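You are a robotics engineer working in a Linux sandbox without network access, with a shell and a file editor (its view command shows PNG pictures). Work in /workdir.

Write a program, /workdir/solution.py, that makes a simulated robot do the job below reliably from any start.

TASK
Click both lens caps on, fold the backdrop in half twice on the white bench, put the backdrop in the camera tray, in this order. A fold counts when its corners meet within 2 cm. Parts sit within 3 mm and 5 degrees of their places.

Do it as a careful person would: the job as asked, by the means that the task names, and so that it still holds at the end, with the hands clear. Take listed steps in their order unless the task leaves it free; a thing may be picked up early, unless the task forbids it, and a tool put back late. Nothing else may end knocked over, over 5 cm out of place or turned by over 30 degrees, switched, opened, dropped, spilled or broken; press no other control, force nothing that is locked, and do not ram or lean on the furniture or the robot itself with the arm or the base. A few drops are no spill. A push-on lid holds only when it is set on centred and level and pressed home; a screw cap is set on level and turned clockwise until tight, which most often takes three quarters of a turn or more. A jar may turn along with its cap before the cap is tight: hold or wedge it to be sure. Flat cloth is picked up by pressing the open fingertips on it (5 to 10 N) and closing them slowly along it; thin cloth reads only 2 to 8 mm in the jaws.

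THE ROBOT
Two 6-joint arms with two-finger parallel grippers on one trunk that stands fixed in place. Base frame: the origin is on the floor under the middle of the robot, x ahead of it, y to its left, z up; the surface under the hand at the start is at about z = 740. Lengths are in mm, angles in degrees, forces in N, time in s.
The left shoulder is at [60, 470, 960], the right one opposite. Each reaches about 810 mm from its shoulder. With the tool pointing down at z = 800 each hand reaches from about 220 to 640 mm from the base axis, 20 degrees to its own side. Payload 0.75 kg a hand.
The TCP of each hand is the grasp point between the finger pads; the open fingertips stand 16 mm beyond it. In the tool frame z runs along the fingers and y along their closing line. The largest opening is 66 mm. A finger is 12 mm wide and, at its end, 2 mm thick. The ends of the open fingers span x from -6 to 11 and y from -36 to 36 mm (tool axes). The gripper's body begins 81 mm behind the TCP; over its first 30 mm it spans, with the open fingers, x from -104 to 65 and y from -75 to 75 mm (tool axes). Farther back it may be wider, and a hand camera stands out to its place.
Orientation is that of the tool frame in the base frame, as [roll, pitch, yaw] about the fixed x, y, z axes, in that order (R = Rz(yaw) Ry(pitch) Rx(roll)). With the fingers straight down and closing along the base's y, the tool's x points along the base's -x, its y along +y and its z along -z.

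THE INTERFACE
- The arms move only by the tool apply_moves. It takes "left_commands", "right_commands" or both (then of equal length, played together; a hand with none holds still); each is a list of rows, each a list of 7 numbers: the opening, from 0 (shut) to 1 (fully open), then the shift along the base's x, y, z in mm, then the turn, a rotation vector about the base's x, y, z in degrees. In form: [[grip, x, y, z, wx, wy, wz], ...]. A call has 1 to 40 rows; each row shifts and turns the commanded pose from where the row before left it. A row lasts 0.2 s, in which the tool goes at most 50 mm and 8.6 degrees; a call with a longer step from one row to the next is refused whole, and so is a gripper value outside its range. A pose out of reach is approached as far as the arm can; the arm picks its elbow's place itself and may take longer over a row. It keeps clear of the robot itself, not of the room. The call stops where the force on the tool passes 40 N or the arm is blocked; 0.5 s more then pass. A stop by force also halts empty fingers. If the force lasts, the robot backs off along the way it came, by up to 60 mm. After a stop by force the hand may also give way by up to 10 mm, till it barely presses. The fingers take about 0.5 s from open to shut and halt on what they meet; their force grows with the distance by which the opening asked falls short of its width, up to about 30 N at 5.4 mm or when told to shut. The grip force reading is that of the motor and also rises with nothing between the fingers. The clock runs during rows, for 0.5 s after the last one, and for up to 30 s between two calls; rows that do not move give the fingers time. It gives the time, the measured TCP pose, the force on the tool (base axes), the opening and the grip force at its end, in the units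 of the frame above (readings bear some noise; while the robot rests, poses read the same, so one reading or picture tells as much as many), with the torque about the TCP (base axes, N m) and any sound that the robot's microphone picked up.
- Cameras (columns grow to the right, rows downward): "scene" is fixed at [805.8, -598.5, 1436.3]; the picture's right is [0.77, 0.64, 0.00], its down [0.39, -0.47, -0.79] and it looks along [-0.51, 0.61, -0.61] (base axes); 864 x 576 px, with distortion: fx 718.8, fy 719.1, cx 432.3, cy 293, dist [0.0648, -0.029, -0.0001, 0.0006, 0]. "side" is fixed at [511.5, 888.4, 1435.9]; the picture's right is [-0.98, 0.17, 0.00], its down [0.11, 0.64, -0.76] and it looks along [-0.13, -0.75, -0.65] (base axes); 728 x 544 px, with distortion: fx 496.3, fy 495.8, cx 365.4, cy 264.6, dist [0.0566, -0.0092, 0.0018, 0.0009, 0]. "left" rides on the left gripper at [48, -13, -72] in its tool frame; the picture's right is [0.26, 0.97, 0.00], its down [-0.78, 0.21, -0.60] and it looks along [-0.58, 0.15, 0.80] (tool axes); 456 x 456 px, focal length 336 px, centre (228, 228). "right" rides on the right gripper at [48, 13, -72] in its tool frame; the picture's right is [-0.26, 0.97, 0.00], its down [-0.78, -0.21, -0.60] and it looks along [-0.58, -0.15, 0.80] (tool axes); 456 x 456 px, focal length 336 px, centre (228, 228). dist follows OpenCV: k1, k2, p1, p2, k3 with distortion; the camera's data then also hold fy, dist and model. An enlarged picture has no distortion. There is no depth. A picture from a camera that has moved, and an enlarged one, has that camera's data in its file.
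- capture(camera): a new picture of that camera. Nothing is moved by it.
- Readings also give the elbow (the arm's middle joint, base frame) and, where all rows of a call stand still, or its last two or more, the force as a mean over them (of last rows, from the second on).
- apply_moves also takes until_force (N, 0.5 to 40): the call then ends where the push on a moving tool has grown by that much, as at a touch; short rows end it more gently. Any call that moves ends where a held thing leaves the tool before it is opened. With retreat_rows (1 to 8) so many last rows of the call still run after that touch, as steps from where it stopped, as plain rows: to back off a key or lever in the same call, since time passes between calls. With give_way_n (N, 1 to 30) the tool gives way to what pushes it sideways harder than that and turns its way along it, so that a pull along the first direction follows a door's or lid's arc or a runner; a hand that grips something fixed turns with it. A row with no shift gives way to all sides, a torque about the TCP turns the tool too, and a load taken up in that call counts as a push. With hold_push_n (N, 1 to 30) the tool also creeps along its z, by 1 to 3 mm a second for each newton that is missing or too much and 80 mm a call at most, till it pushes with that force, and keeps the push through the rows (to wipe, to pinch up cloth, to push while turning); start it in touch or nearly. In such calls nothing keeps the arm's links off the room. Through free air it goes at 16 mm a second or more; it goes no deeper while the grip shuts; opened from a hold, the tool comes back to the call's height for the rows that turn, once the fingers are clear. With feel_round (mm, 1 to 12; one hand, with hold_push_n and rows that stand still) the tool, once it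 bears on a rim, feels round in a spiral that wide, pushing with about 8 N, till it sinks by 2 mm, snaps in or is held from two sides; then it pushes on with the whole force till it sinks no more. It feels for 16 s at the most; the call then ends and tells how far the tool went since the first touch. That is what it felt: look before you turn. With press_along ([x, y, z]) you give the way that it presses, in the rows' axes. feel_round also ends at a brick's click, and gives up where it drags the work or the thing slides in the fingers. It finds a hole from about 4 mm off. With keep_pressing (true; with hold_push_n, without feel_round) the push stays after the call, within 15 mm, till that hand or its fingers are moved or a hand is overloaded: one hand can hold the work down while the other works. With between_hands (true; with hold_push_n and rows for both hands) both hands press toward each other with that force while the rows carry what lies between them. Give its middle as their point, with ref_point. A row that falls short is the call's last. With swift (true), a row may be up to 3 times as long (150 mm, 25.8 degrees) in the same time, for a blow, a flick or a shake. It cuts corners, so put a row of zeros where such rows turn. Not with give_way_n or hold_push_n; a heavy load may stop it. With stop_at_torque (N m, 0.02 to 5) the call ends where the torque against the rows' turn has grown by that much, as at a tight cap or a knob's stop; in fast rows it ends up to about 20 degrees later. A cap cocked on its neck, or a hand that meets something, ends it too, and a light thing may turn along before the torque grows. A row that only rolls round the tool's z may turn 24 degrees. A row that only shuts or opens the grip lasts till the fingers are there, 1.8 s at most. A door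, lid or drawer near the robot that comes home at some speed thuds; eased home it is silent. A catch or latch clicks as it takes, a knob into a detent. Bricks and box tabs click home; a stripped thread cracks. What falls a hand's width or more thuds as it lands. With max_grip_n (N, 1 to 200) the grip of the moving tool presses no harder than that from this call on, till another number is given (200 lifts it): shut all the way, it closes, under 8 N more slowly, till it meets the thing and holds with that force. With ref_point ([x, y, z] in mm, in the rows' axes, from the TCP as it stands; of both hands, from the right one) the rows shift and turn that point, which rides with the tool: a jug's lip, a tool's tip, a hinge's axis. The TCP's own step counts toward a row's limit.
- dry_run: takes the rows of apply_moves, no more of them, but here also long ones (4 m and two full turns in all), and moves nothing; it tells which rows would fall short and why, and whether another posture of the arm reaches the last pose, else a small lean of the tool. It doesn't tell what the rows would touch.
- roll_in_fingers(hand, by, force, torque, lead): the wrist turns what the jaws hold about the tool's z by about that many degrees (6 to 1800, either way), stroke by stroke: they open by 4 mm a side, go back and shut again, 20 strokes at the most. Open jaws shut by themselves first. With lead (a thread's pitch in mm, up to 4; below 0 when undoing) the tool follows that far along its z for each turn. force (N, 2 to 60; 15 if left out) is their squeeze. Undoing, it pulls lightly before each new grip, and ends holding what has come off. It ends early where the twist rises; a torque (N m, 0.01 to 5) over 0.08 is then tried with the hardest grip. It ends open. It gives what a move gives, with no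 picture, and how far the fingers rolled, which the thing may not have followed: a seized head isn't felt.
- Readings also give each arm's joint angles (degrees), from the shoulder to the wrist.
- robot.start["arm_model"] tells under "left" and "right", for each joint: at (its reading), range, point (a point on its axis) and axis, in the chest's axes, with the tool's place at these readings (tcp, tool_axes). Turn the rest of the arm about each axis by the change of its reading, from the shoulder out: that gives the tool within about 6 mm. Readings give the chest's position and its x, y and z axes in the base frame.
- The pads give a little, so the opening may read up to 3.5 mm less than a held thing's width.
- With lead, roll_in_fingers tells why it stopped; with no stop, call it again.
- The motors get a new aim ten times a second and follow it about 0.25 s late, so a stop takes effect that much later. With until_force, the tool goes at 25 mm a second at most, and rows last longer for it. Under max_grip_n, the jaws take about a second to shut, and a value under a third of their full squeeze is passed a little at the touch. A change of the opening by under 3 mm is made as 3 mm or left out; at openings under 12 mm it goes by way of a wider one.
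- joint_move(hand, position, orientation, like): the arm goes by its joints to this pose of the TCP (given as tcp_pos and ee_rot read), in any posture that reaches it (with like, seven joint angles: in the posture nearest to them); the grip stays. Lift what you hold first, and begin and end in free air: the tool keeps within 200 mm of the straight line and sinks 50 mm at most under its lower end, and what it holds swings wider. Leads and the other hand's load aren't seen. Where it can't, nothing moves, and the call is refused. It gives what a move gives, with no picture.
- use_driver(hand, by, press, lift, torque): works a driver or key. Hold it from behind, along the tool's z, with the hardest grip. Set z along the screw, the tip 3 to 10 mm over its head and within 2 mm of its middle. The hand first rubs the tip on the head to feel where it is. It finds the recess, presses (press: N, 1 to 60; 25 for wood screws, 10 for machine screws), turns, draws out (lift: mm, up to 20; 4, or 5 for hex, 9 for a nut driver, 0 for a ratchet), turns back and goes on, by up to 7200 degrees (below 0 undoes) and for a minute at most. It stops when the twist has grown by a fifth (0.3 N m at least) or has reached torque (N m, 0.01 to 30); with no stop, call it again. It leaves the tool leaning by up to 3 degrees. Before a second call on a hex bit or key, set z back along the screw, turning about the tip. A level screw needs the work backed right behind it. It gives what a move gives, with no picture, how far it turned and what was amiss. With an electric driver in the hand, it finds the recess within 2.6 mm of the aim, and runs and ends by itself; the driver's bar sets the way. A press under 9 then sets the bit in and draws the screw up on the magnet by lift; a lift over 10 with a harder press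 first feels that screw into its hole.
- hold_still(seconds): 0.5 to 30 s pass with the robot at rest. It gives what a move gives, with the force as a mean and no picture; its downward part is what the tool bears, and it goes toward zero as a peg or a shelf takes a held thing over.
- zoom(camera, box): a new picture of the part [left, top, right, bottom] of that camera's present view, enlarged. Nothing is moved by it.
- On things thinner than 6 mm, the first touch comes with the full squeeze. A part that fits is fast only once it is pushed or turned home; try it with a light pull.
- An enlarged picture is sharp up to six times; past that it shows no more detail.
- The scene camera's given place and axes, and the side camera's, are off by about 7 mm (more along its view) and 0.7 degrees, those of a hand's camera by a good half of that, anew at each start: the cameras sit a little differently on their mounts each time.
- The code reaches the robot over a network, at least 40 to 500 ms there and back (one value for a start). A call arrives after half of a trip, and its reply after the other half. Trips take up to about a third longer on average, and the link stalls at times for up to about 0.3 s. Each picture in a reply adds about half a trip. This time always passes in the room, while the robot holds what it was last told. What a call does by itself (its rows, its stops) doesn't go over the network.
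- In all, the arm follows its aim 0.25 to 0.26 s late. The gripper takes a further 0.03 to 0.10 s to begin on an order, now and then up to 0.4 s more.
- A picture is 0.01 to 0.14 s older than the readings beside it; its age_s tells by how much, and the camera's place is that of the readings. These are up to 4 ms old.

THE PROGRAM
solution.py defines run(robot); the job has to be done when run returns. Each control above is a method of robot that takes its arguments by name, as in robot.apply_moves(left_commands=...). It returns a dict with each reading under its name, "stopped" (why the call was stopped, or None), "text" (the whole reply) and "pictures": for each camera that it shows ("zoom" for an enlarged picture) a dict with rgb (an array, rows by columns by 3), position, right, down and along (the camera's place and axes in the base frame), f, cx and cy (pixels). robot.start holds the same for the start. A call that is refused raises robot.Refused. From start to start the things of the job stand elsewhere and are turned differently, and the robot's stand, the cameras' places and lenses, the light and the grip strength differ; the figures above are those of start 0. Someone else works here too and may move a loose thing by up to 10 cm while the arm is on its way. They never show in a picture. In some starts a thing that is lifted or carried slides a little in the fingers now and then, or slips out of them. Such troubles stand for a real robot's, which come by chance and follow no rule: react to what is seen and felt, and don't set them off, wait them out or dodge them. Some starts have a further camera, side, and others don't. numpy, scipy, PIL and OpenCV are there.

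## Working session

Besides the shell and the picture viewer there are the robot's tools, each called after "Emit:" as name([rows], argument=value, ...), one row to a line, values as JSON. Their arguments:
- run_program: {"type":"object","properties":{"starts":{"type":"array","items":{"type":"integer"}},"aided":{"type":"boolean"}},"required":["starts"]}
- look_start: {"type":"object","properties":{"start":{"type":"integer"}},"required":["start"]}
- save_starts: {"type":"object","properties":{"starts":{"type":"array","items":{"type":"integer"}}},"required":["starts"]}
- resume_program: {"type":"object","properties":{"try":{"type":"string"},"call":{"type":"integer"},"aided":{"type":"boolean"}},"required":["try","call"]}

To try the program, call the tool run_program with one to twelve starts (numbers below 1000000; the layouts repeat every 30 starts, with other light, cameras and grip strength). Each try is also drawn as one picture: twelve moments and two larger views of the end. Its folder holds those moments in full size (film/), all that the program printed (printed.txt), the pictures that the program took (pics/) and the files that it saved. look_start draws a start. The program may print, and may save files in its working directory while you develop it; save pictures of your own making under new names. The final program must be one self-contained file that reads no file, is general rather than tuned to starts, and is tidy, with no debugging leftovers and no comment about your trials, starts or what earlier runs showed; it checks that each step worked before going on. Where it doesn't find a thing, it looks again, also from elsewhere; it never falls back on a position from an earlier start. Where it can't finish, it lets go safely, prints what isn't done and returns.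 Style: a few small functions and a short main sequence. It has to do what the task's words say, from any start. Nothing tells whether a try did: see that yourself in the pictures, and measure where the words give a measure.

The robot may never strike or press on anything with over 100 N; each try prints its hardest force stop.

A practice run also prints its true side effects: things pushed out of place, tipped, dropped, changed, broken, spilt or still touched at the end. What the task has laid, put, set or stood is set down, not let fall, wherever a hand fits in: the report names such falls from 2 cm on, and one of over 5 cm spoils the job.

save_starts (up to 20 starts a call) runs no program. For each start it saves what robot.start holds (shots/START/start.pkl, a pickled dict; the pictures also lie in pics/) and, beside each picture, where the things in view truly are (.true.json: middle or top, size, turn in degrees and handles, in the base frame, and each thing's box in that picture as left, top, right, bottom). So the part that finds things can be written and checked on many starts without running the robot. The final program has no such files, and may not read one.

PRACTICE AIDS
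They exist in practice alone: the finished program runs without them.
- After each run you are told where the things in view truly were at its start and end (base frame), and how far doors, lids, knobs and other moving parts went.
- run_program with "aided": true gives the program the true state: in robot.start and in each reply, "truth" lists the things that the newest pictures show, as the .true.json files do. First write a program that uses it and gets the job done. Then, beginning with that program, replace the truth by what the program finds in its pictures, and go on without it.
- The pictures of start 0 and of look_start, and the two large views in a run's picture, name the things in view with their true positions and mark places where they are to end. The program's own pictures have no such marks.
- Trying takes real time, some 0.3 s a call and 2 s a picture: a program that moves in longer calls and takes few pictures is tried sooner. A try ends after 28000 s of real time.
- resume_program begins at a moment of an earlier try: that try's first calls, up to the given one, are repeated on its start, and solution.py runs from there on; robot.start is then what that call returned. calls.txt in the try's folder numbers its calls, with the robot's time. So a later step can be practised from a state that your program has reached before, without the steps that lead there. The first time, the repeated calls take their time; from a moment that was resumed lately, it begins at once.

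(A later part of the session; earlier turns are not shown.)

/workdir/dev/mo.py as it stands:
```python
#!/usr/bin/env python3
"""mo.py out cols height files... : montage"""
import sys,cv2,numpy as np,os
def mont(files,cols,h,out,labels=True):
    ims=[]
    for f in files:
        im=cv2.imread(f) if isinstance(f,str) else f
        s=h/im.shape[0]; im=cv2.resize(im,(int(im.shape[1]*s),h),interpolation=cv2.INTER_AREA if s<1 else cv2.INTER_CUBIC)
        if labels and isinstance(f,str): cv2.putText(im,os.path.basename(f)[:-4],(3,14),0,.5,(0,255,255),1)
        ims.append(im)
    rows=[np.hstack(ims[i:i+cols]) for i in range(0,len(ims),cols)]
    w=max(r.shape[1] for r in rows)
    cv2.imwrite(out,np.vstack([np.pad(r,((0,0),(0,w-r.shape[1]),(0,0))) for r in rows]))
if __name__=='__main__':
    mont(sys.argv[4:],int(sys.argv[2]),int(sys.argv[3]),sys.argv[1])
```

Emit:
run_program(starts=[2,4,7,10], aided=true)

```text
start 2: the program ran to its end; ended at 152 s after 103 calls; force stops 0; side effects: none; picture: runs/020_start2/film.png
truly, at the start (base frame, mm): lens cap middle [368.0, -241.0, 747.0], turned -97.0 degrees; lens cap middle [296.0, -319.0, 747.0], turned -55.0 degrees; backdrop middle [495.0, 29.0, 751.0], its own corners [[350.0, 154.0, 741.0], [403.0, -125.0, 741.0], [639.0, -96.0, 741.0], [592.0, 188.0, 741.0]], 53% lying open; white bench top [595.0, 470.0, 740.0], turned -90.0 degrees; backdrop tray top [465.0, 405.0, 744.0], turned -90.0 degrees; camera tray middle [465.0, 405.0, 757.0], turned -90.0 degrees
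truly, at the end (base frame, mm): lens cap middle [368.0, -241.0, 747.0], turned -97.0 degrees; lens cap middle [296.0, -319.0, 747.0], turned -55.0 degrees; backdrop middle [381.0, 88.0, 752.0], its own corners [[299.0, 23.0, 741.0], [417.0, 144.0, 753.0], [301.0, 24.0, 742.0], [299.0, -17.0, 774.0]], 30% lying open; white bench top [595.0, 470.0, 740.0], turned -90.0 degrees; backdrop tray top [465.0, 405.0, 744.0], turned -90.0 degrees; camera tray middle [465.0, 405.0, 757.0], turned -90.0 degrees; test slug middle [395.0, 640.0, 752.0], turned -90.0 degrees

start 4: the program ran to its end; ended at 153 s after 102 calls; force stops 0; side effects: none; picture: runs/020_start4/film.png
truly, at the start (base frame, mm): lens cap middle [350.0, -252.0, 747.0], turned -69.0 degrees; lens cap middle [290.0, -349.0, 747.0], turned -94.0 degrees; backdrop middle [495.0, 29.0, 751.0], its own corners [[350.0, 154.0, 741.0], [403.0, -125.0, 741.0], [639.0, -96.0, 741.0], [592.0, 188.0, 741.0]], 53% lying open; white bench top [595.0, 470.0, 740.0], turned -90.0 degrees; backdrop tray top [465.0, 405.0, 744.0], turned -90.0 degrees; camera tray middle [465.0, 405.0, 757.0], turned -90.0 degrees
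truly, at the end (base frame, mm): lens cap middle [350.0, -252.0, 747.0], turned -69.0 degrees; lens cap middle [290.0, -349.0, 747.0], turned -94.0 degrees; backdrop middle [395.0, 144.0, 750.0], its own corners [[253.0, 116.0, 741.0], [425.0, 181.0, 743.0], [284.0, 84.0, 741.0], [338.0, 5.0, 741.0]], 34% lying open; white bench top [595.0, 470.0, 740.0], turned -90.0 degrees; backdrop tray top [465.0, 405.0, 744.0], turned -90.0 degrees; camera tray middle [465.0, 405.0, 757.0], turned -90.0 degrees; test slug middle [395.0, 640.0, 752.0], turned -90.0 degrees; stack tube middle [525.0, 610.0, 790.0], turned -90.0 degrees

start 7: the program ran to its end; ended at 173 s after 102 calls; force stops 0; side effects: none; picture: runs/020_start7/film.png
truly, at the start (base frame, mm): lens cap middle [380.0, -228.0, 747.0], turned -55.0 degrees; lens cap middle [288.0, -302.0, 747.0], turned -90.0 degrees; backdrop middle [495.0, 29.0, 751.0], its own corners [[350.0, 154.0, 741.0], [403.0, -125.0, 741.0], [639.0, -96.0, 741.0], [592.0, 188.0, 741.0]], 53% lying open; white bench top [595.0, 470.0, 740.0], turned -90.0 degrees; backdrop tray top [465.0, 405.0, 744.0], turned -90.0 degrees; camera tray middle [465.0, 405.0, 757.0], turned -90.0 degrees
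truly, at the end (base frame, mm): lens cap middle [380.0, -228.0, 747.0], turned -55.0 degrees; lens cap middle [288.0, -302.0, 747.0], turned -90.0 degrees; backdrop middle [399.0, 122.0, 753.0], its own corners [[325.0, 113.0, 747.0], [429.0, 149.0, 743.0], [350.0, 61.0, 752.0], [348.0, -24.0, 741.0]], 33% lying open; white bench top [595.0, 470.0, 740.0], turned -90.0 degrees; backdrop tray top [465.0, 405.0, 744.0], turned -90.0 degrees; camera tray middle [465.0, 405.0, 757.0], turned -90.0 degrees; test slug middle [395.0, 640.0, 752.0], turned -90.0 degrees; stack tube middle [525.0, 610.0, 790.0], turned -90.0 degrees

start 10: the program ran to its end; ended at 194 s after 102 calls; force stops 0; side effects: none; picture: runs/020_start10/film.png
truly, at the start (base frame, mm): lens cap middle [332.0, -256.0, 747.0], turned -95.0 degrees; lens cap middle [372.0, -370.0, 747.0], turned -89.0 degrees; backdrop middle [495.0, 29.0, 751.0], its own corners [[350.0, 154.0, 741.0], [403.0, -125.0, 741.0], [639.0, -96.0, 741.0], [592.0, 188.0, 741.0]], 53% lying open; white bench top [595.0, 470.0, 740.0], turned -90.0 degrees; backdrop tray top [465.0, 405.0, 744.0], turned -90.0 degrees
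truly, at the end (base frame, mm): lens cap middle [332.0, -256.0, 747.0], turned -95.0 degrees; lens cap middle [372.0, -370.0, 747.0], turned -89.0 degrees; backdrop middle [414.0, 150.0, 752.0], its own corners [[313.0, 134.0, 741.0], [441.0, 156.0, 743.0], [356.0, 108.0, 769.0], [397.0, 5.0, 741.0]], 33% lying open; white bench top [595.0, 470.0, 740.0], turned -90.0 degrees; backdrop tray top [465.0, 405.0, 744.0], turned -90.0 degrees; camera tray middle [465.0, 405.0, 757.0], turned -90.0 degrees; test slug middle [395.0, 640.0, 752.0], turned -90.0 degrees
```

```bash
cd /workdir/runs; for s in 2 4 7 10; do echo == $s; head -1 020_start$s/log.txt; grep -E "^(RES|HANG|PAIR (shut|hang|turned|laid|back|open))|reach|stopped" 020_start$s/log.txt | cut -c1-130; done;  python3 ../dev/mo.py /tmp/m.png 6 300 $(for s in 2 4 7 10; do for t in hang1 up2 hang2 laid low fold2; do echo 020_start$s/s*${t}_sc.png; done; done)
```

```text
== 2
((190, 18), (30, 45))
HANG [-16.  11.  -2.] [-23.  20. -10.]
RES1 [-2. 11. -3.] [ 0.5  9.8 -2. ]
PAIR shut c0-c3 [ 2. 11. -3.] c1-c2 [-13. -21.  -2.] held-tip [-15.1 -13.8   6.4] free [553.  184.5 742.5] [3.0, 2.2]
PAIR hang c0-c3 [-65.  -2. -14.] c1-c2 [-144.   55. -109.] held-tip [-84.6  22.8 -50.3] free [467.5 -72.  748. ] [2.7, 1.9]
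PAIR turned c0-c3 [42. 47. -6.] c1-c2 [ -27.  176. -160.] held-tip [-20.4  89.7 -72.5] free [284.   -3.5 746. ] [2.4, 1.9]
PAIR laid c0-c3 [ 21.  29. -27.] c1-c2 [-100.  154. -124.] held-tip [-58.5  74.5 -55.8] free [290.5   8.5 757.5] [2.4, 1.9]
PAIR back c0-c3 [ -5.  41. -34.] c1-c2 [ 23. 119. -64.] held-tip [  5.9  59.  -25.3] free [300.5   3.5 760. ] [2.4, 1.9]
PAIR open c0-c3 [  0.  40. -30.] c1-c2 [101. 129. -20.] held-tip [21.7 67.4 -7.1] free [299.   3. 759.] [50.5, 49.7]
RES2 200.7 [[-30.0, -20.0, -12.0], [88.0, 100.0, 0.0], [-28.0, -20.0, -10.0], [-30.0, -60.0, 22.0]] from tip [ 14.   71.9 -22.3]
== 4
((196, 18), (40, 50))
HANG [-4. 13.  0.] [-8. 21. -3.]
RES1 [-2.6 12.9 -3. ] [-3. 17.  2.]
PAIR shut c0-c3 [ 1. 14. -3.] c1-c2 [-13. -20.   0.] held-tip [ -5.8 -11.4   5.8] free [540.5 190.  742.5] [6.8, 2.2]
PAIR hang c0-c3 [-54.  55.  -7.] c1-c2 [-137.    9.  -99.] held-tip [-68.9  -0.5 -46.3] free [433.  -17.5 744.5] [4.0, 2.0]
PAIR turned c0-c3 [-26.  61.  -6.] c1-c2 [-36. 135. -85.] held-tip [-17.1  66.4 -36.4] free [316.   54.5 744. ] [3.8, 2.0]
PAIR laid c0-c3 [-83. 100.   0.] c1-c2 [-36. 137. -91.] held-tip [-18.3  65.2 -41.8] free [292.5  67.  741. ] [3.8, 2.0]
PAIR back c0-c3 [-84. 113.   0.] c1-c2 [ 52.  96. -76.] held-tip [ 26.3  44.9 -33.4] free [296.   61.5 741. ] [3.8, 2.0]
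PAIR open c0-c3 [-85. 111.   0.] c1-c2 [141.  97.   2.] held-tip [ 10.2  58.6 -38.5] free [295.5  60.5 741. ] [49.8, 50.0]
RES2 196.3 [[-72.0, 20.0, -0.0], [100.0, 84.0, 2.0], [-41.0, -12.0, -0.0], [13.0, -92.0, -0.0]] from tip [  8.8  60.2 -38.7]
== 7
((198, 10), (22, 40))
HANG [-16.  13.  -3.] [-6. 18. -8.]
RES1 [-1.9 11.  -2. ] [ 2.4 16.8  2. ]
PAIR shut c0-c3 [ 2. 12. -2.] c1-c2 [-9. 10. 12.] held-tip [-0.3 -5.   5.3] free [543. 190. 742.] [8.6, 10.4]
PAIR hang c0-c3 [-26.  31.  -3.] c1-c2 [-134.    3. -113.] held-tip [-64.2  -6.5 -57.3] free [457.  -45.5 742.5] [3.9, 10.3]
PAIR turned c0-c3 [  4. 103.   0.] c1-c2 [ -41.  121. -103.] held-tip [-17.5  54.6 -50. ] free [318.   61.5 741. ] [4.1, 9.9]
PAIR laid c0-c3 [  4. 134.   4.] c1-c2 [-85. 135. -86.] held-tip [-41.1  59.8 -43.1] free [322.  45. 743.] [4.1, 10.0]
PAIR back c0-c3 [-23. 137.   5.] c1-c2 [  3. 100. -66.] held-tip [  5.4  41.2 -33.8] free [336.5  44.5 743.5] [4.0, 10.0]
PAIR open c0-c3 [-23. 137.   6.] c1-c2 [ 79.  88. -10.] held-tip [ 12.9  49.4 -14.2] free [336.5  44.5 744. ] [50.0, 49.9]
RES2 191.0 [[-38.0, 38.0, 1.0], [66.0, 74.0, -3.0], [-13.0, -14.0, 6.0], [-15.0, -99.0, -5.0]] from tip [ 12.5  50.  -14.9]
== 10
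((196, 10), (50, 55))
HANG [-5. 11. -2.] [ 0. 19. -4.]
RES1 [ 0.7  9.8 -2. ] [-2.3 12.  -3. ]
PAIR shut c0-c3 [ 3. 11. -2.] c1-c2 [-25.   0.  -9.] held-tip [-14.5  -4.    5.3] free [552.5 189.5 743. ] [5.1, 4.2]
PAIR hang c0-c3 [-108.   35.   -9.] c1-c2 [-122.    2.  -88.] held-tip [-64.7  -6.4 -37.2] free [425.  -17.5 745.5] [4.9, 1.8]
PAIR turned c0-c3 [-17. 100.  -5.] c1-c2 [-35. 130. -75.] held-tip [-19.1  62.8 -28.2] free [310.5  79.  743.5] [4.8, 1.8]
PAIR laid c0-c3 [-29. 137.   0.] c1-c2 [-46. 117. -79.] held-tip [-25.4  53.8 -30.2] free [321.5  63.5 741. ] [4.9, 1.8]
PAIR back c0-c3 [-82. 129.   0.] c1-c2 [ 24.  81. -77.] held-tip [ 10.9  35.8 -29.6] free [353.   69.5 741. ] [4.9, 1.8]
PAIR open c0-c3 [-84. 129.   0.] c1-c2 [ 85.  48. -26.] held-tip [-15.7  58.2 -31.4] free [355.   69.5 741. ] [49.9, 49.8]
RES2 157.3 [[-64.0, 33.0, -8.0], [64.0, 55.0, -6.0], [-21.0, 7.0, 20.0], [20.0, -96.0, -8.0]] from tip [ -9.8  50.3 -34.9]
```

View /tmp/m.png

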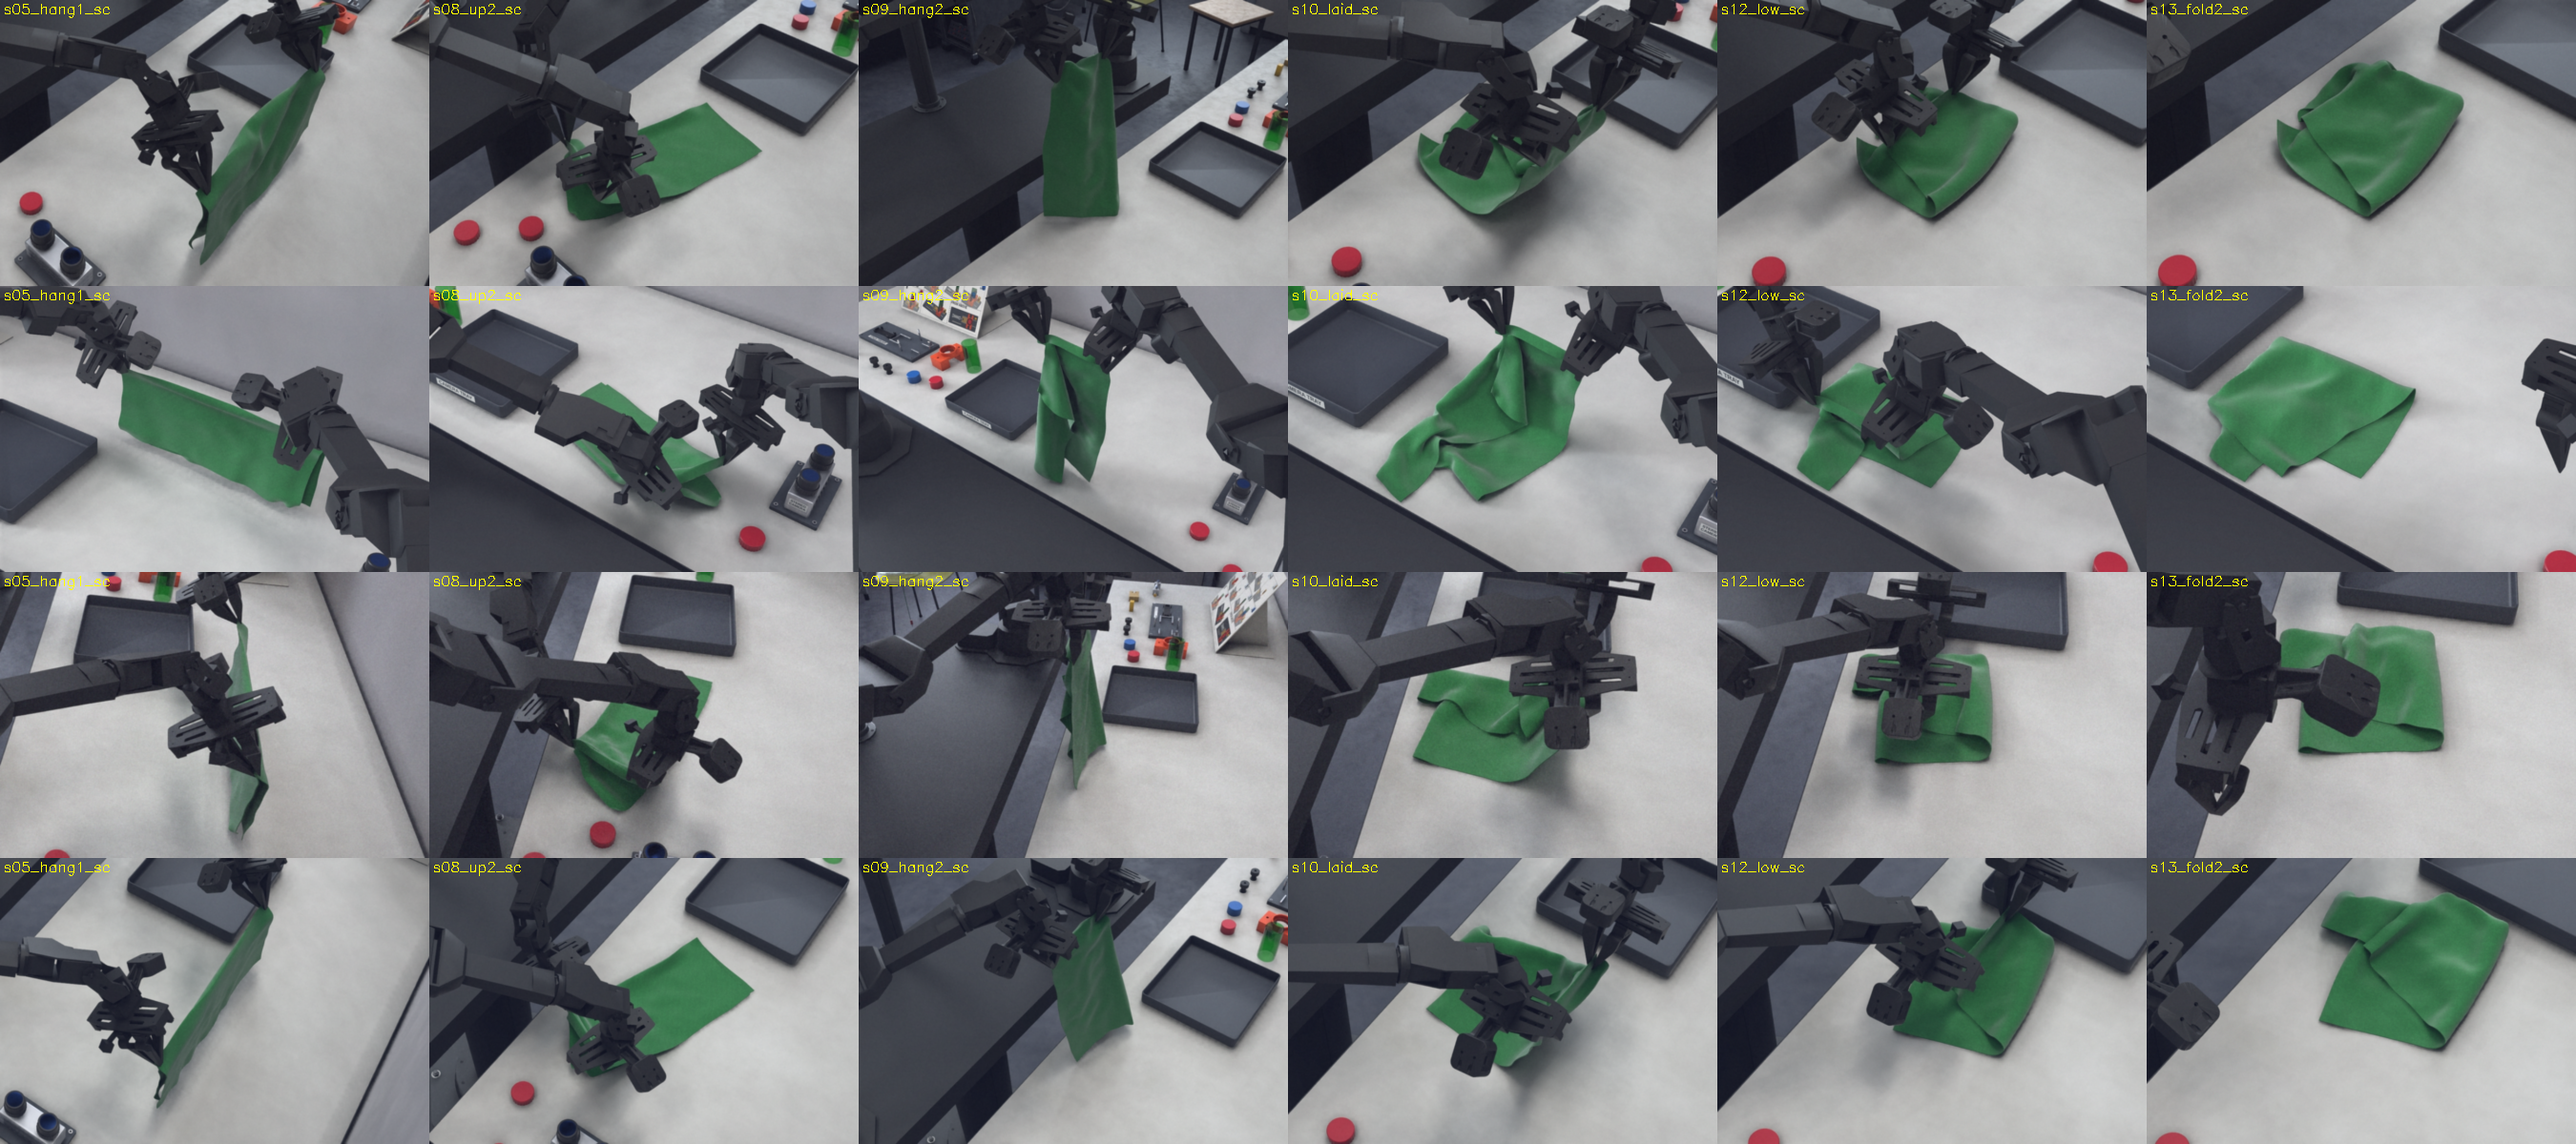

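```bash
cd /workdir; ls dev runs | head -120; cat solution.py
```

```text
dev:
__pycache__
cal.pkl
cal.py
cal2.py
cal3.py
caps.py
cloth.py
col.py
core.py
dbg.py
ik.py
lens.py
lib0.py
m_scene_0.png
m_scene_12.png
m_scene_18.png
m_scene_24.png
m_scene_6.png
mo.py
mont.py
ms.py
o.png
o2.png
t.py
tips.py
tips2.py

runs:
003_start0
004_start0
005_start0
005_start3
005_start6
005_start9
006_start0
006_start1
006_start14
006_start28
006_start4
006_start6
007_start1
008_start0
008_start1
008_start2
009_start0
009_start1
009_start10
009_start11
009_start2
009_start3
009_start4
009_start5
009_start6
009_start7
009_start8
009_start9
010_start0
010_start1
010_start15
010_start18
010_start28
010_start8
011_start0
011_start15
011_start28
011_start8
012_start0
012_start15
012_start28
012_start8
013_start10
013_start13
013_start17
013_start2
013_start4
013_start7
014_start10
014_start13
014_start17
014_start2
014_start4
014_start7
015_start10
015_start13
015_start17
015_start2
015_start4
015_start7
016_start10
016_start13
016_start17
016_start2
016_start4
016_start7
017_start10
017_start2
017_start4
017_start7
018_start10
018_start13
018_start17
018_start2
018_start4
018_start7
019_start10
019_start2
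019_start4
019_start7
020_start10
020_start2
020_start4
020_start7
import sys; sys.path.insert(0,'/workdir/dev')
from dbg import *
from cloth import *
VAR={2:((190,18),(30,45)),4:((196,18),(40,50)),7:((198,10),(22,40)),10:((196,10),(50,55))}
def run(robot):
    var=VAR[start_no()]; log(var)
    rig=Rig(Count(robot)); cs=calibrate(rig)
    flatten(rig,cs,9); check('flat',rig)
    fold1(rig,*var[0]); check('fold1',rig)
    fold2(rig,*var[1]); check('fold2',rig)
```

```bash
cd /workdir; cat dev/core.py
```

```text
"""Cap the stereo camera's lenses, fold the backdrop twice and lay it in the camera tray.

Lengths are in mm, angles in degrees. A pose is (place of the fingertips, tool axes).
"""
from collections import namedtuple
from dataclasses import dataclass, replace

import cv2
import numpy as np
from scipy import ndimage
from scipy.optimize import least_squares
from scipy.spatial.transform import Rotation

HANDS = ("left", "right")
SIGN = {"left": 1.0, "right": -1.0}
UP = np.array([0.0, 0.0, 1.0])
BENCH = 740.0
CLOTH = BENCH + 1.0
OPENING = 66.0
TIP = np.array([3.0, 0.0, 16.0])            # middle of the fingertips in the tool frame
WRIST, REACH = 216.0, 570.0                 # fingertips to wrist, and wrist to shoulder at the most
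TIP_CORNER = np.array([8.0, 33.0, 16.0])    # the corner of an open fingertip that its camera sees

Pose = namedtuple("Pose", "p R")
Corner = namedtuple("Corner", "p out")


class Trouble(Exception):
    """A step that could not be finished."""


# ---------------------------------------------------------------- geometry

def norm(v):
    return np.linalg.norm(v, axis=-1)


def unit(v):
    return np.asarray(v, float) / norm(v)[..., None]


def rot(degrees):
    return cv2.Rodrigues(np.radians(np.asarray(degrees, float)))[0]


def rotvec(R):
    return Rotation.from_matrix(R).as_rotvec(degrees=True)


def at(xy, z):
    return np.array([xy[0], xy[1], z], float)


def bearing(v):
    return np.degrees(np.arctan2(v[1], v[0]))


def heading(yaw):
    return rot(yaw * UP)[:, 0]


def down(yaw=0.0, lean=0.0):
    """Fingers down, the camera looking toward yaw, the tips leaning that way."""
    return rot(yaw * UP) @ rot([0, -lean, 0]) @ np.diag([-1.0, 1.0, -1.0])


# ---------------------------------------------------------------- robot and cameras

@dataclass
class View:
    """A white-balanced picture with its camera's pose and what that pose hangs on."""
    camera: str
    rgb: np.ndarray
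    origin: np.ndarray
    axes: np.ndarray
    f: float
    centre: np.ndarray
    mount: Pose
    twists: np.ndarray

    def corrected(self, errors):
        """errors: six joint offsets, then the camera's turn and shift on its mount."""
        turn, shift = np.split(self.twists @ errors[:6], 2)
        p, R = self.mount
        return replace(self, origin=p + shift + rot(turn) @ (self.origin - p + R @ errors[9:]),
                       axes=self.axes @ (rot(turn) @ rot(R @ errors[6:9])).T)

    def project(self, points):
        q = (np.asarray(points) - self.origin) @ self.axes.T
        return self.centre + self.f * q[..., :2] / np.maximum(q[..., 2:], 1.0)

    def onto(self, pixels, z):
        """Where the pixels' rays meet the level z."""
        q = (np.asarray(pixels, float) - self.centre) / self.f
        rays = q @ self.axes[:2] + self.axes[2]
        return self.origin + rays * (z - self.origin[2]) / np.minimum(rays[..., 2:], -1e-3)


class Arm:
    """One arm's last readings and the TCP pose that it was last told to take."""

    def __init__(self, hand, start):
        self.hand, self.model = hand, start["arm_model"][hand]
        self.chest = Pose(np.array(start["chest position"]), np.array(start["chest axes"]).T)
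        self.shoulder = self.chest.p + self.chest.R @ self.model["point"][1]
        self.read(start)
        self.aim, self.opening = self.tcp, OPENING

    def read(self, reply):
        value = lambda name: np.array(reply[f"{self.hand}_{name}"], float)
        self.tcp = Pose(value("tcp_pos"), Rotation.from_euler("xyz", value("ee_rot"), degrees=True).as_matrix())
        self.force, self.width = value("force"), float(value("width"))
        (p, R), twists = self.chest, []
        for angle, zero, axis, point in zip(value("joint angles"), *map(self.model.get, ("at", "axis", "point"))):
            if any(axis):
                axis, point = R @ axis, p + R @ point
                twists.append(np.r_[axis, np.radians(np.cross(axis, self.tcp.p - point))])
                Q = rot(axis * (angle - zero))
                p, R = point + Q @ (p - point), Q @ R
        self.twists = np.array(twists).T


class Rig:
    """The robot, with poses and pictures corrected by the calibration."""

    def __init__(self, robot):
        self.robot = robot
        self.arms = {hand: Arm(hand, robot.start) for hand in HANDS}
        self.errors = {camera: np.zeros(12) for camera in HANDS + ("scene",)}
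        self.white, self.size = {}, {}
        for camera, picture in robot.start["pictures"].items():
            level = picture["rgb"].min(axis=2)
            self.white[camera] = np.median(picture["rgb"][level >= np.percentile(level, 80)], axis=0)
            self.size[camera] = np.array(level.shape[::-1])

    def pose(self, hand):
        arm = self.arms[hand]
        turn, shift = np.split(arm.twists @ self.errors[hand][:6], 2)
        R = rot(turn) @ arm.tcp.R
        return Pose(arm.tcp.p + shift + R @ TIP, R)

    def leaned(self, hand, p, R):
        """The pose with the least lean, away from the shoulder, at which the arm reaches p."""
        away = p - self.arms[hand].shoulder
        axis = unit(np.cross(away, UP))
        turns = (rot(axis * lean) @ R for lean in range(0, 60, 2))
        return Pose(p, next((Q for Q in turns if norm(away - WRIST * Q[:, 2]) < REACH), R))

    def raw_view(self, camera, box=None):
        box = np.r_[0, 0, self.size[camera]] if box is None else box
        shot = self.robot.zoom(camera=camera, box=[int(v) for v in box])["pictures"]["zoom"]
        arm = self.arms.get(camera)
        rgb = cv2.GaussianBlur((shot["rgb"] / self.white[camera]).astype(np.float32), (0, 0), 1.0)
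        return View(camera, rgb, np.array(shot["position"]), np.array([shot[k] for k in ("right", "down", "along")]),
                    shot["f"], np.array([shot["cx"], shot["cy"]]) - 0.5,
                    arm.tcp if arm else Pose(np.array(shot["position"]), np.eye(3)),
                    arm.twists if arm else np.zeros((6, 6)))

    def view(self, camera, box=None):
        return self.raw_view(camera, box).corrected(self.errors[camera])

    def box(self, view, point, radius):
        """The part of a whole view that shows a ball round the point."""
        half = max(view.f * radius / norm(point - view.origin), self.size[view.camera].min() / 12)
        half = min(half, self.size[view.camera].min() / 2)
        middle = np.clip(view.project(point), half, self.size[view.camera] - half)
        return np.r_[middle - half, middle + half]

    def play(self, rows, **options):
        """Run rows {hand: [[opening, shift, turn], ...]}; false if the robot stopped them."""
        for first in range(0, len(next(iter(rows.values()))), 40):
            part = {hand: np.array(r[first:first + 40], float) for hand, r in rows.items()}
            self.reply = self.robot.apply_moves(**options, **{
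                f"{hand}_commands": (r / np.r_[OPENING, np.ones(6)]).tolist() for hand, r in part.items()})
            cut = self.reply["stopped"] or "out of reach" in self.reply["text"]
            for hand, arm in self.arms.items():
                arm.read(self.reply)
                for row in part.get(hand, []):
                    arm.opening, arm.aim = row[0], arm.tcp if cut else Pose(arm.aim.p + row[1:4], rot(row[4:]) @ arm.aim.R)
            if cut:
                return False
        return True

    def move(self, goals, speed=150.0, opening=None, onward=False, **options):
        """Take hands through poses {hand: pose or list}. onward keeps the aim's lead over the tool."""
        legs = {}
        for hand, poses in goals.items():
            arm, now = self.arms[hand], self.pose(hand)
            base = arm.aim if onward else arm.tcp
            aims = [arm.aim] + [Pose(base.p + (g.p - g.R @ TIP) - (now.p - now.R @ TIP), base.R @ now.R.T @ g.R)
                                for g in (poses if isinstance(poses, list) else [poses])]
            legs[hand] = np.array([np.r_[b.p - a.p, rotvec(b.R @ a.R.T)] for a, b in zip(aims, aims[1:])])
        counts = np.max([np.maximum(norm(leg[:, :3]) / (0.2 * speed), norm(leg[:, 3:]) / 8.0)
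                         for leg in legs.values()], axis=0).astype(int) + 1
        return self.play({hand: [np.r_[self.arms[hand].opening if opening is None else opening, step]
                                 for step in np.repeat(leg / counts[:, None], counts, axis=0)]
                          for hand, leg in legs.items()}, **options)

    def settle(self, goals, within=1.5, tries=3):
        """Take up what the soft joints lag behind the goals."""
        for _ in range(tries):
            off = {hand: goal for hand, goal in goals.items()
                   if max(norm(goal.p - self.pose(hand).p), 2 * norm(rotvec(goal.R @ self.pose(hand).R.T))) > within}
            if not off:
                break
            self.move(off, onward=True)

    def shift(self, shifts, speed=60.0):
        """Shift the aims {hand: vector}."""
        count = int(max(norm(s) for s in shifts.values()) / (0.2 * speed)) + 1
        return self.play({hand: [np.r_[self.arms[hand].opening, s / count, 0, 0, 0]] * count
                          for hand, s in shifts.items()})

    def grip(self, hands, opening, rows=1):
        return self.play({hand: [np.r_[o, np.zeros(6)] for o in np.linspace(self.arms[hand].opening, opening, rows + 1)[1:]]
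                          for hand in hands})


# ---------------------------------------------------------------- seeing

def green(view):
    r, g, b = np.moveaxis(view.rgb, 2, 0)
    return (g - np.maximum((r + b) / 2, np.maximum(r, b) - 0.05)) / (g + 0.05) > 0.125


def hidden(view):
    """Pixels beside the fingers, other dark things or the picture's border."""
    mask = ndimage.binary_opening((view.rgb[..., 1] < 0.33) & ~green(view), iterations=2)
    return ndimage.binary_dilation(mask, iterations=4, border_value=1)


def contours(mask):
    found = cv2.findContours(mask.astype(np.uint8), cv2.RETR_EXTERNAL, cv2.CHAIN_APPROX_NONE)[0]
    return [c[:, 0] for c in found if len(c) > 20]


def area(points):
    return cv2.contourArea(np.float32(points[:, :2]))


def in_reach(point):
    return 200 < point[0] < 800 and abs(point[1]) < 650


def cloth_outline(view, z=CLOTH):
    """The outline of the largest green patch on the bench."""
    outlines = [view.onto(c, z) for c in contours(green(view))]
    outlines = [o for o in outlines if in_reach(o.mean(axis=0)) and area(o) > 8000]
    return max(outlines, key=area, default=None)


def outer_corners(outline):
    """The four points of an outline that reach farthest along its diagonals, anticlockwise."""
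    yaw = (cv2.minAreaRect(np.float32(outline[:, :2]))[2] + 45) % 90 - 45
    ways = [heading(yaw + turn) for turn in (135, 225, 315, 45)]
    return [Corner(outline[np.argmax(outline @ way)], way) for way in ways]


def find_corner(view, guess, radius=50.0, edge=22.0):
    """The cloth corner near a guess, as the crossing of its two edges; None unless plainly seen."""
    best, covered = None, hidden(view)
    for pixels in contours(green(view)):
        points = view.onto(pixels, guess.p[2])
        reach = np.where(norm(points - guess.p) < radius, points @ guess.out, -np.inf)
        if np.isfinite(reach.max()) and (best is None or reach.max() > best[0]):
            best = reach.max(), np.roll(points, -reach.argmax(), axis=0), np.roll(pixels, -reach.argmax(), axis=0)
    if best is None:
        return None
    _, points, pixels = best
    lines, seen = [], ~covered[pixels[:, 1], pixels[:, 0]]
    for run, clear in ((points, seen), (points[::-1], seen[::-1])):
        far = norm(run - points[0])
        end = np.argmax((far > edge) | ~clear)
        part = run[:end][far[:end] > 3]
        if len(part) < 4 or far[end] < 0.6 * edge:
            return None
        middle = part.mean(axis=0)
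        way = np.linalg.svd(part - middle, full_matrices=False)[2][0]
        lines.append((middle, way * np.sign(way @ (middle - points[0]))))
    (a, u), (b, v) = lines
    if abs(u @ v) > 0.65:
        return None
    point = a + u * np.cross(b - a, v)[2] / np.cross(u, v)[2]
    return Corner(point, -unit(u + v)) if norm(point - points[0]) < 6 else None


def fingertips(views):
    """The open fingertips' corners, as (point, pixel), from the pixels that are dark in every view."""
    view, found = views[0], []
    dark = np.max([v.rgb[..., 1] + green(v) for v in views], axis=0) < 0.5
    labels = ndimage.label(ndimage.binary_opening(dark))[0]
    for side in (-1, 1):
        corner = TIP_CORNER * [1, side, 1]
        points = view.mount.p + np.array([corner, corner + [1, -0.8 * side, 0], corner + [0, 8 * side, -25]]) @ view.mount.R.T
        pixel, beyond, shank = view.project(points)
        spots = np.argwhere(labels > 0)[:, ::-1]
        finger = labels[tuple(spots[norm(spots - shank).argmin()][::-1])]
        spots = np.argwhere(labels == finger)[:, ::-1]
        spots, way = spots[norm(spots - pixel) < 70], unit(beyond - pixel)
        reach = spots @ way
        found.append((points[0], spots[reach > reach.max() - 1].mean(axis=0) + 1.5 * way))
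    return found


# ---------------------------------------------------------------- calibration

def adjust(sights, tips, marks):
    """Fit every camera's errors and the marks' places to sights (view, mark number, pixel)."""
    cameras = HANDS + ("scene",)
    spread = np.r_[np.tile(np.r_[0.8, 0.8, 0.8, 1.8, 1.8, 1.8, [0.35] * 3, [6.0] * 3], 2),
                   [1.0] * 6, [0.6] * 3, [7.0] * 3, np.tile([40.0, 40.0, 0.7], len(marks))]

    def unpack(x):
        x = x * spread
        return dict(zip(cameras, x[:36].reshape(3, 12))), marks + x[36:].reshape(-1, 3)

    def misfit(x):
        errors, places = unpack(x)
        gaps = [(v.corrected(errors[v.camera]).project(places[i]) - pixel) * 500 / v.f for v, i, pixel in sights]
        gaps += [v.corrected(np.r_[np.zeros(6), errors[v.camera][6:]]).project(p) - pixel for v, p, pixel in tips]
        return np.concatenate([g / (1 + g @ g / 9) ** 0.25 for g in gaps] + [x])

    fit = least_squares(misfit, np.zeros(len(spread)), max_nfev=40)
    return unpack(fit.x) + (norm(fit.fun[:-len(spread)].reshape(-1, 2)),)


def calibrate(rig):
    """Find the arms' and cameras' errors from the cloth's corners, seen from several sides."""
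    whole = rig.raw_view("scene")
    outline = cloth_outline(whole)
    middle = outline.mean(axis=0)
    close = rig.raw_view("scene", rig.box(whole, middle, 1.1 * norm(outline - middle).max()))
    corners = [find_corner(close, c) or c for c in outer_corners(cloth_outline(close))]
    views, tips = {"scene": [close], "left": [], "right": []}, []
    for back, aside, height, yaw in ((130, 170, 300, 45), (40, 240, 240, 85), (170, 170, 200, 15), (30, 150, 130, 10)):
        rig.move({hand: Pose(middle + [-back, SIGN[hand] * aside, height], down(-SIGN[hand] * yaw)) for hand in HANDS},
                 speed=220, opening=OPENING)
        rig.grip(HANDS, OPENING)
        for hand in HANDS:
            views[hand].append(rig.raw_view(hand))
    for hand in HANDS:
        tips += [(views[hand][0], *tip) for tip in fingertips(views[hand])]
    for radius in (70, 25):
        sights = []
        for raw in sum(views.values(), []):
            view = raw.corrected(rig.errors[raw.camera])
            found = [find_corner(view, corner, radius) for corner in corners]
            sights += [(raw, i, view.project(c.p)) for i, c in enumerate(found) if c]
        rig.errors, places, gaps = adjust(sights, tips, np.array([at(c.p, CLOTH) for c in corners]))
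        corners = [Corner(p, c.out) for p, c in zip(places, corners)]
    rig.dbg = views, sights, tips, gaps
    return corners
```

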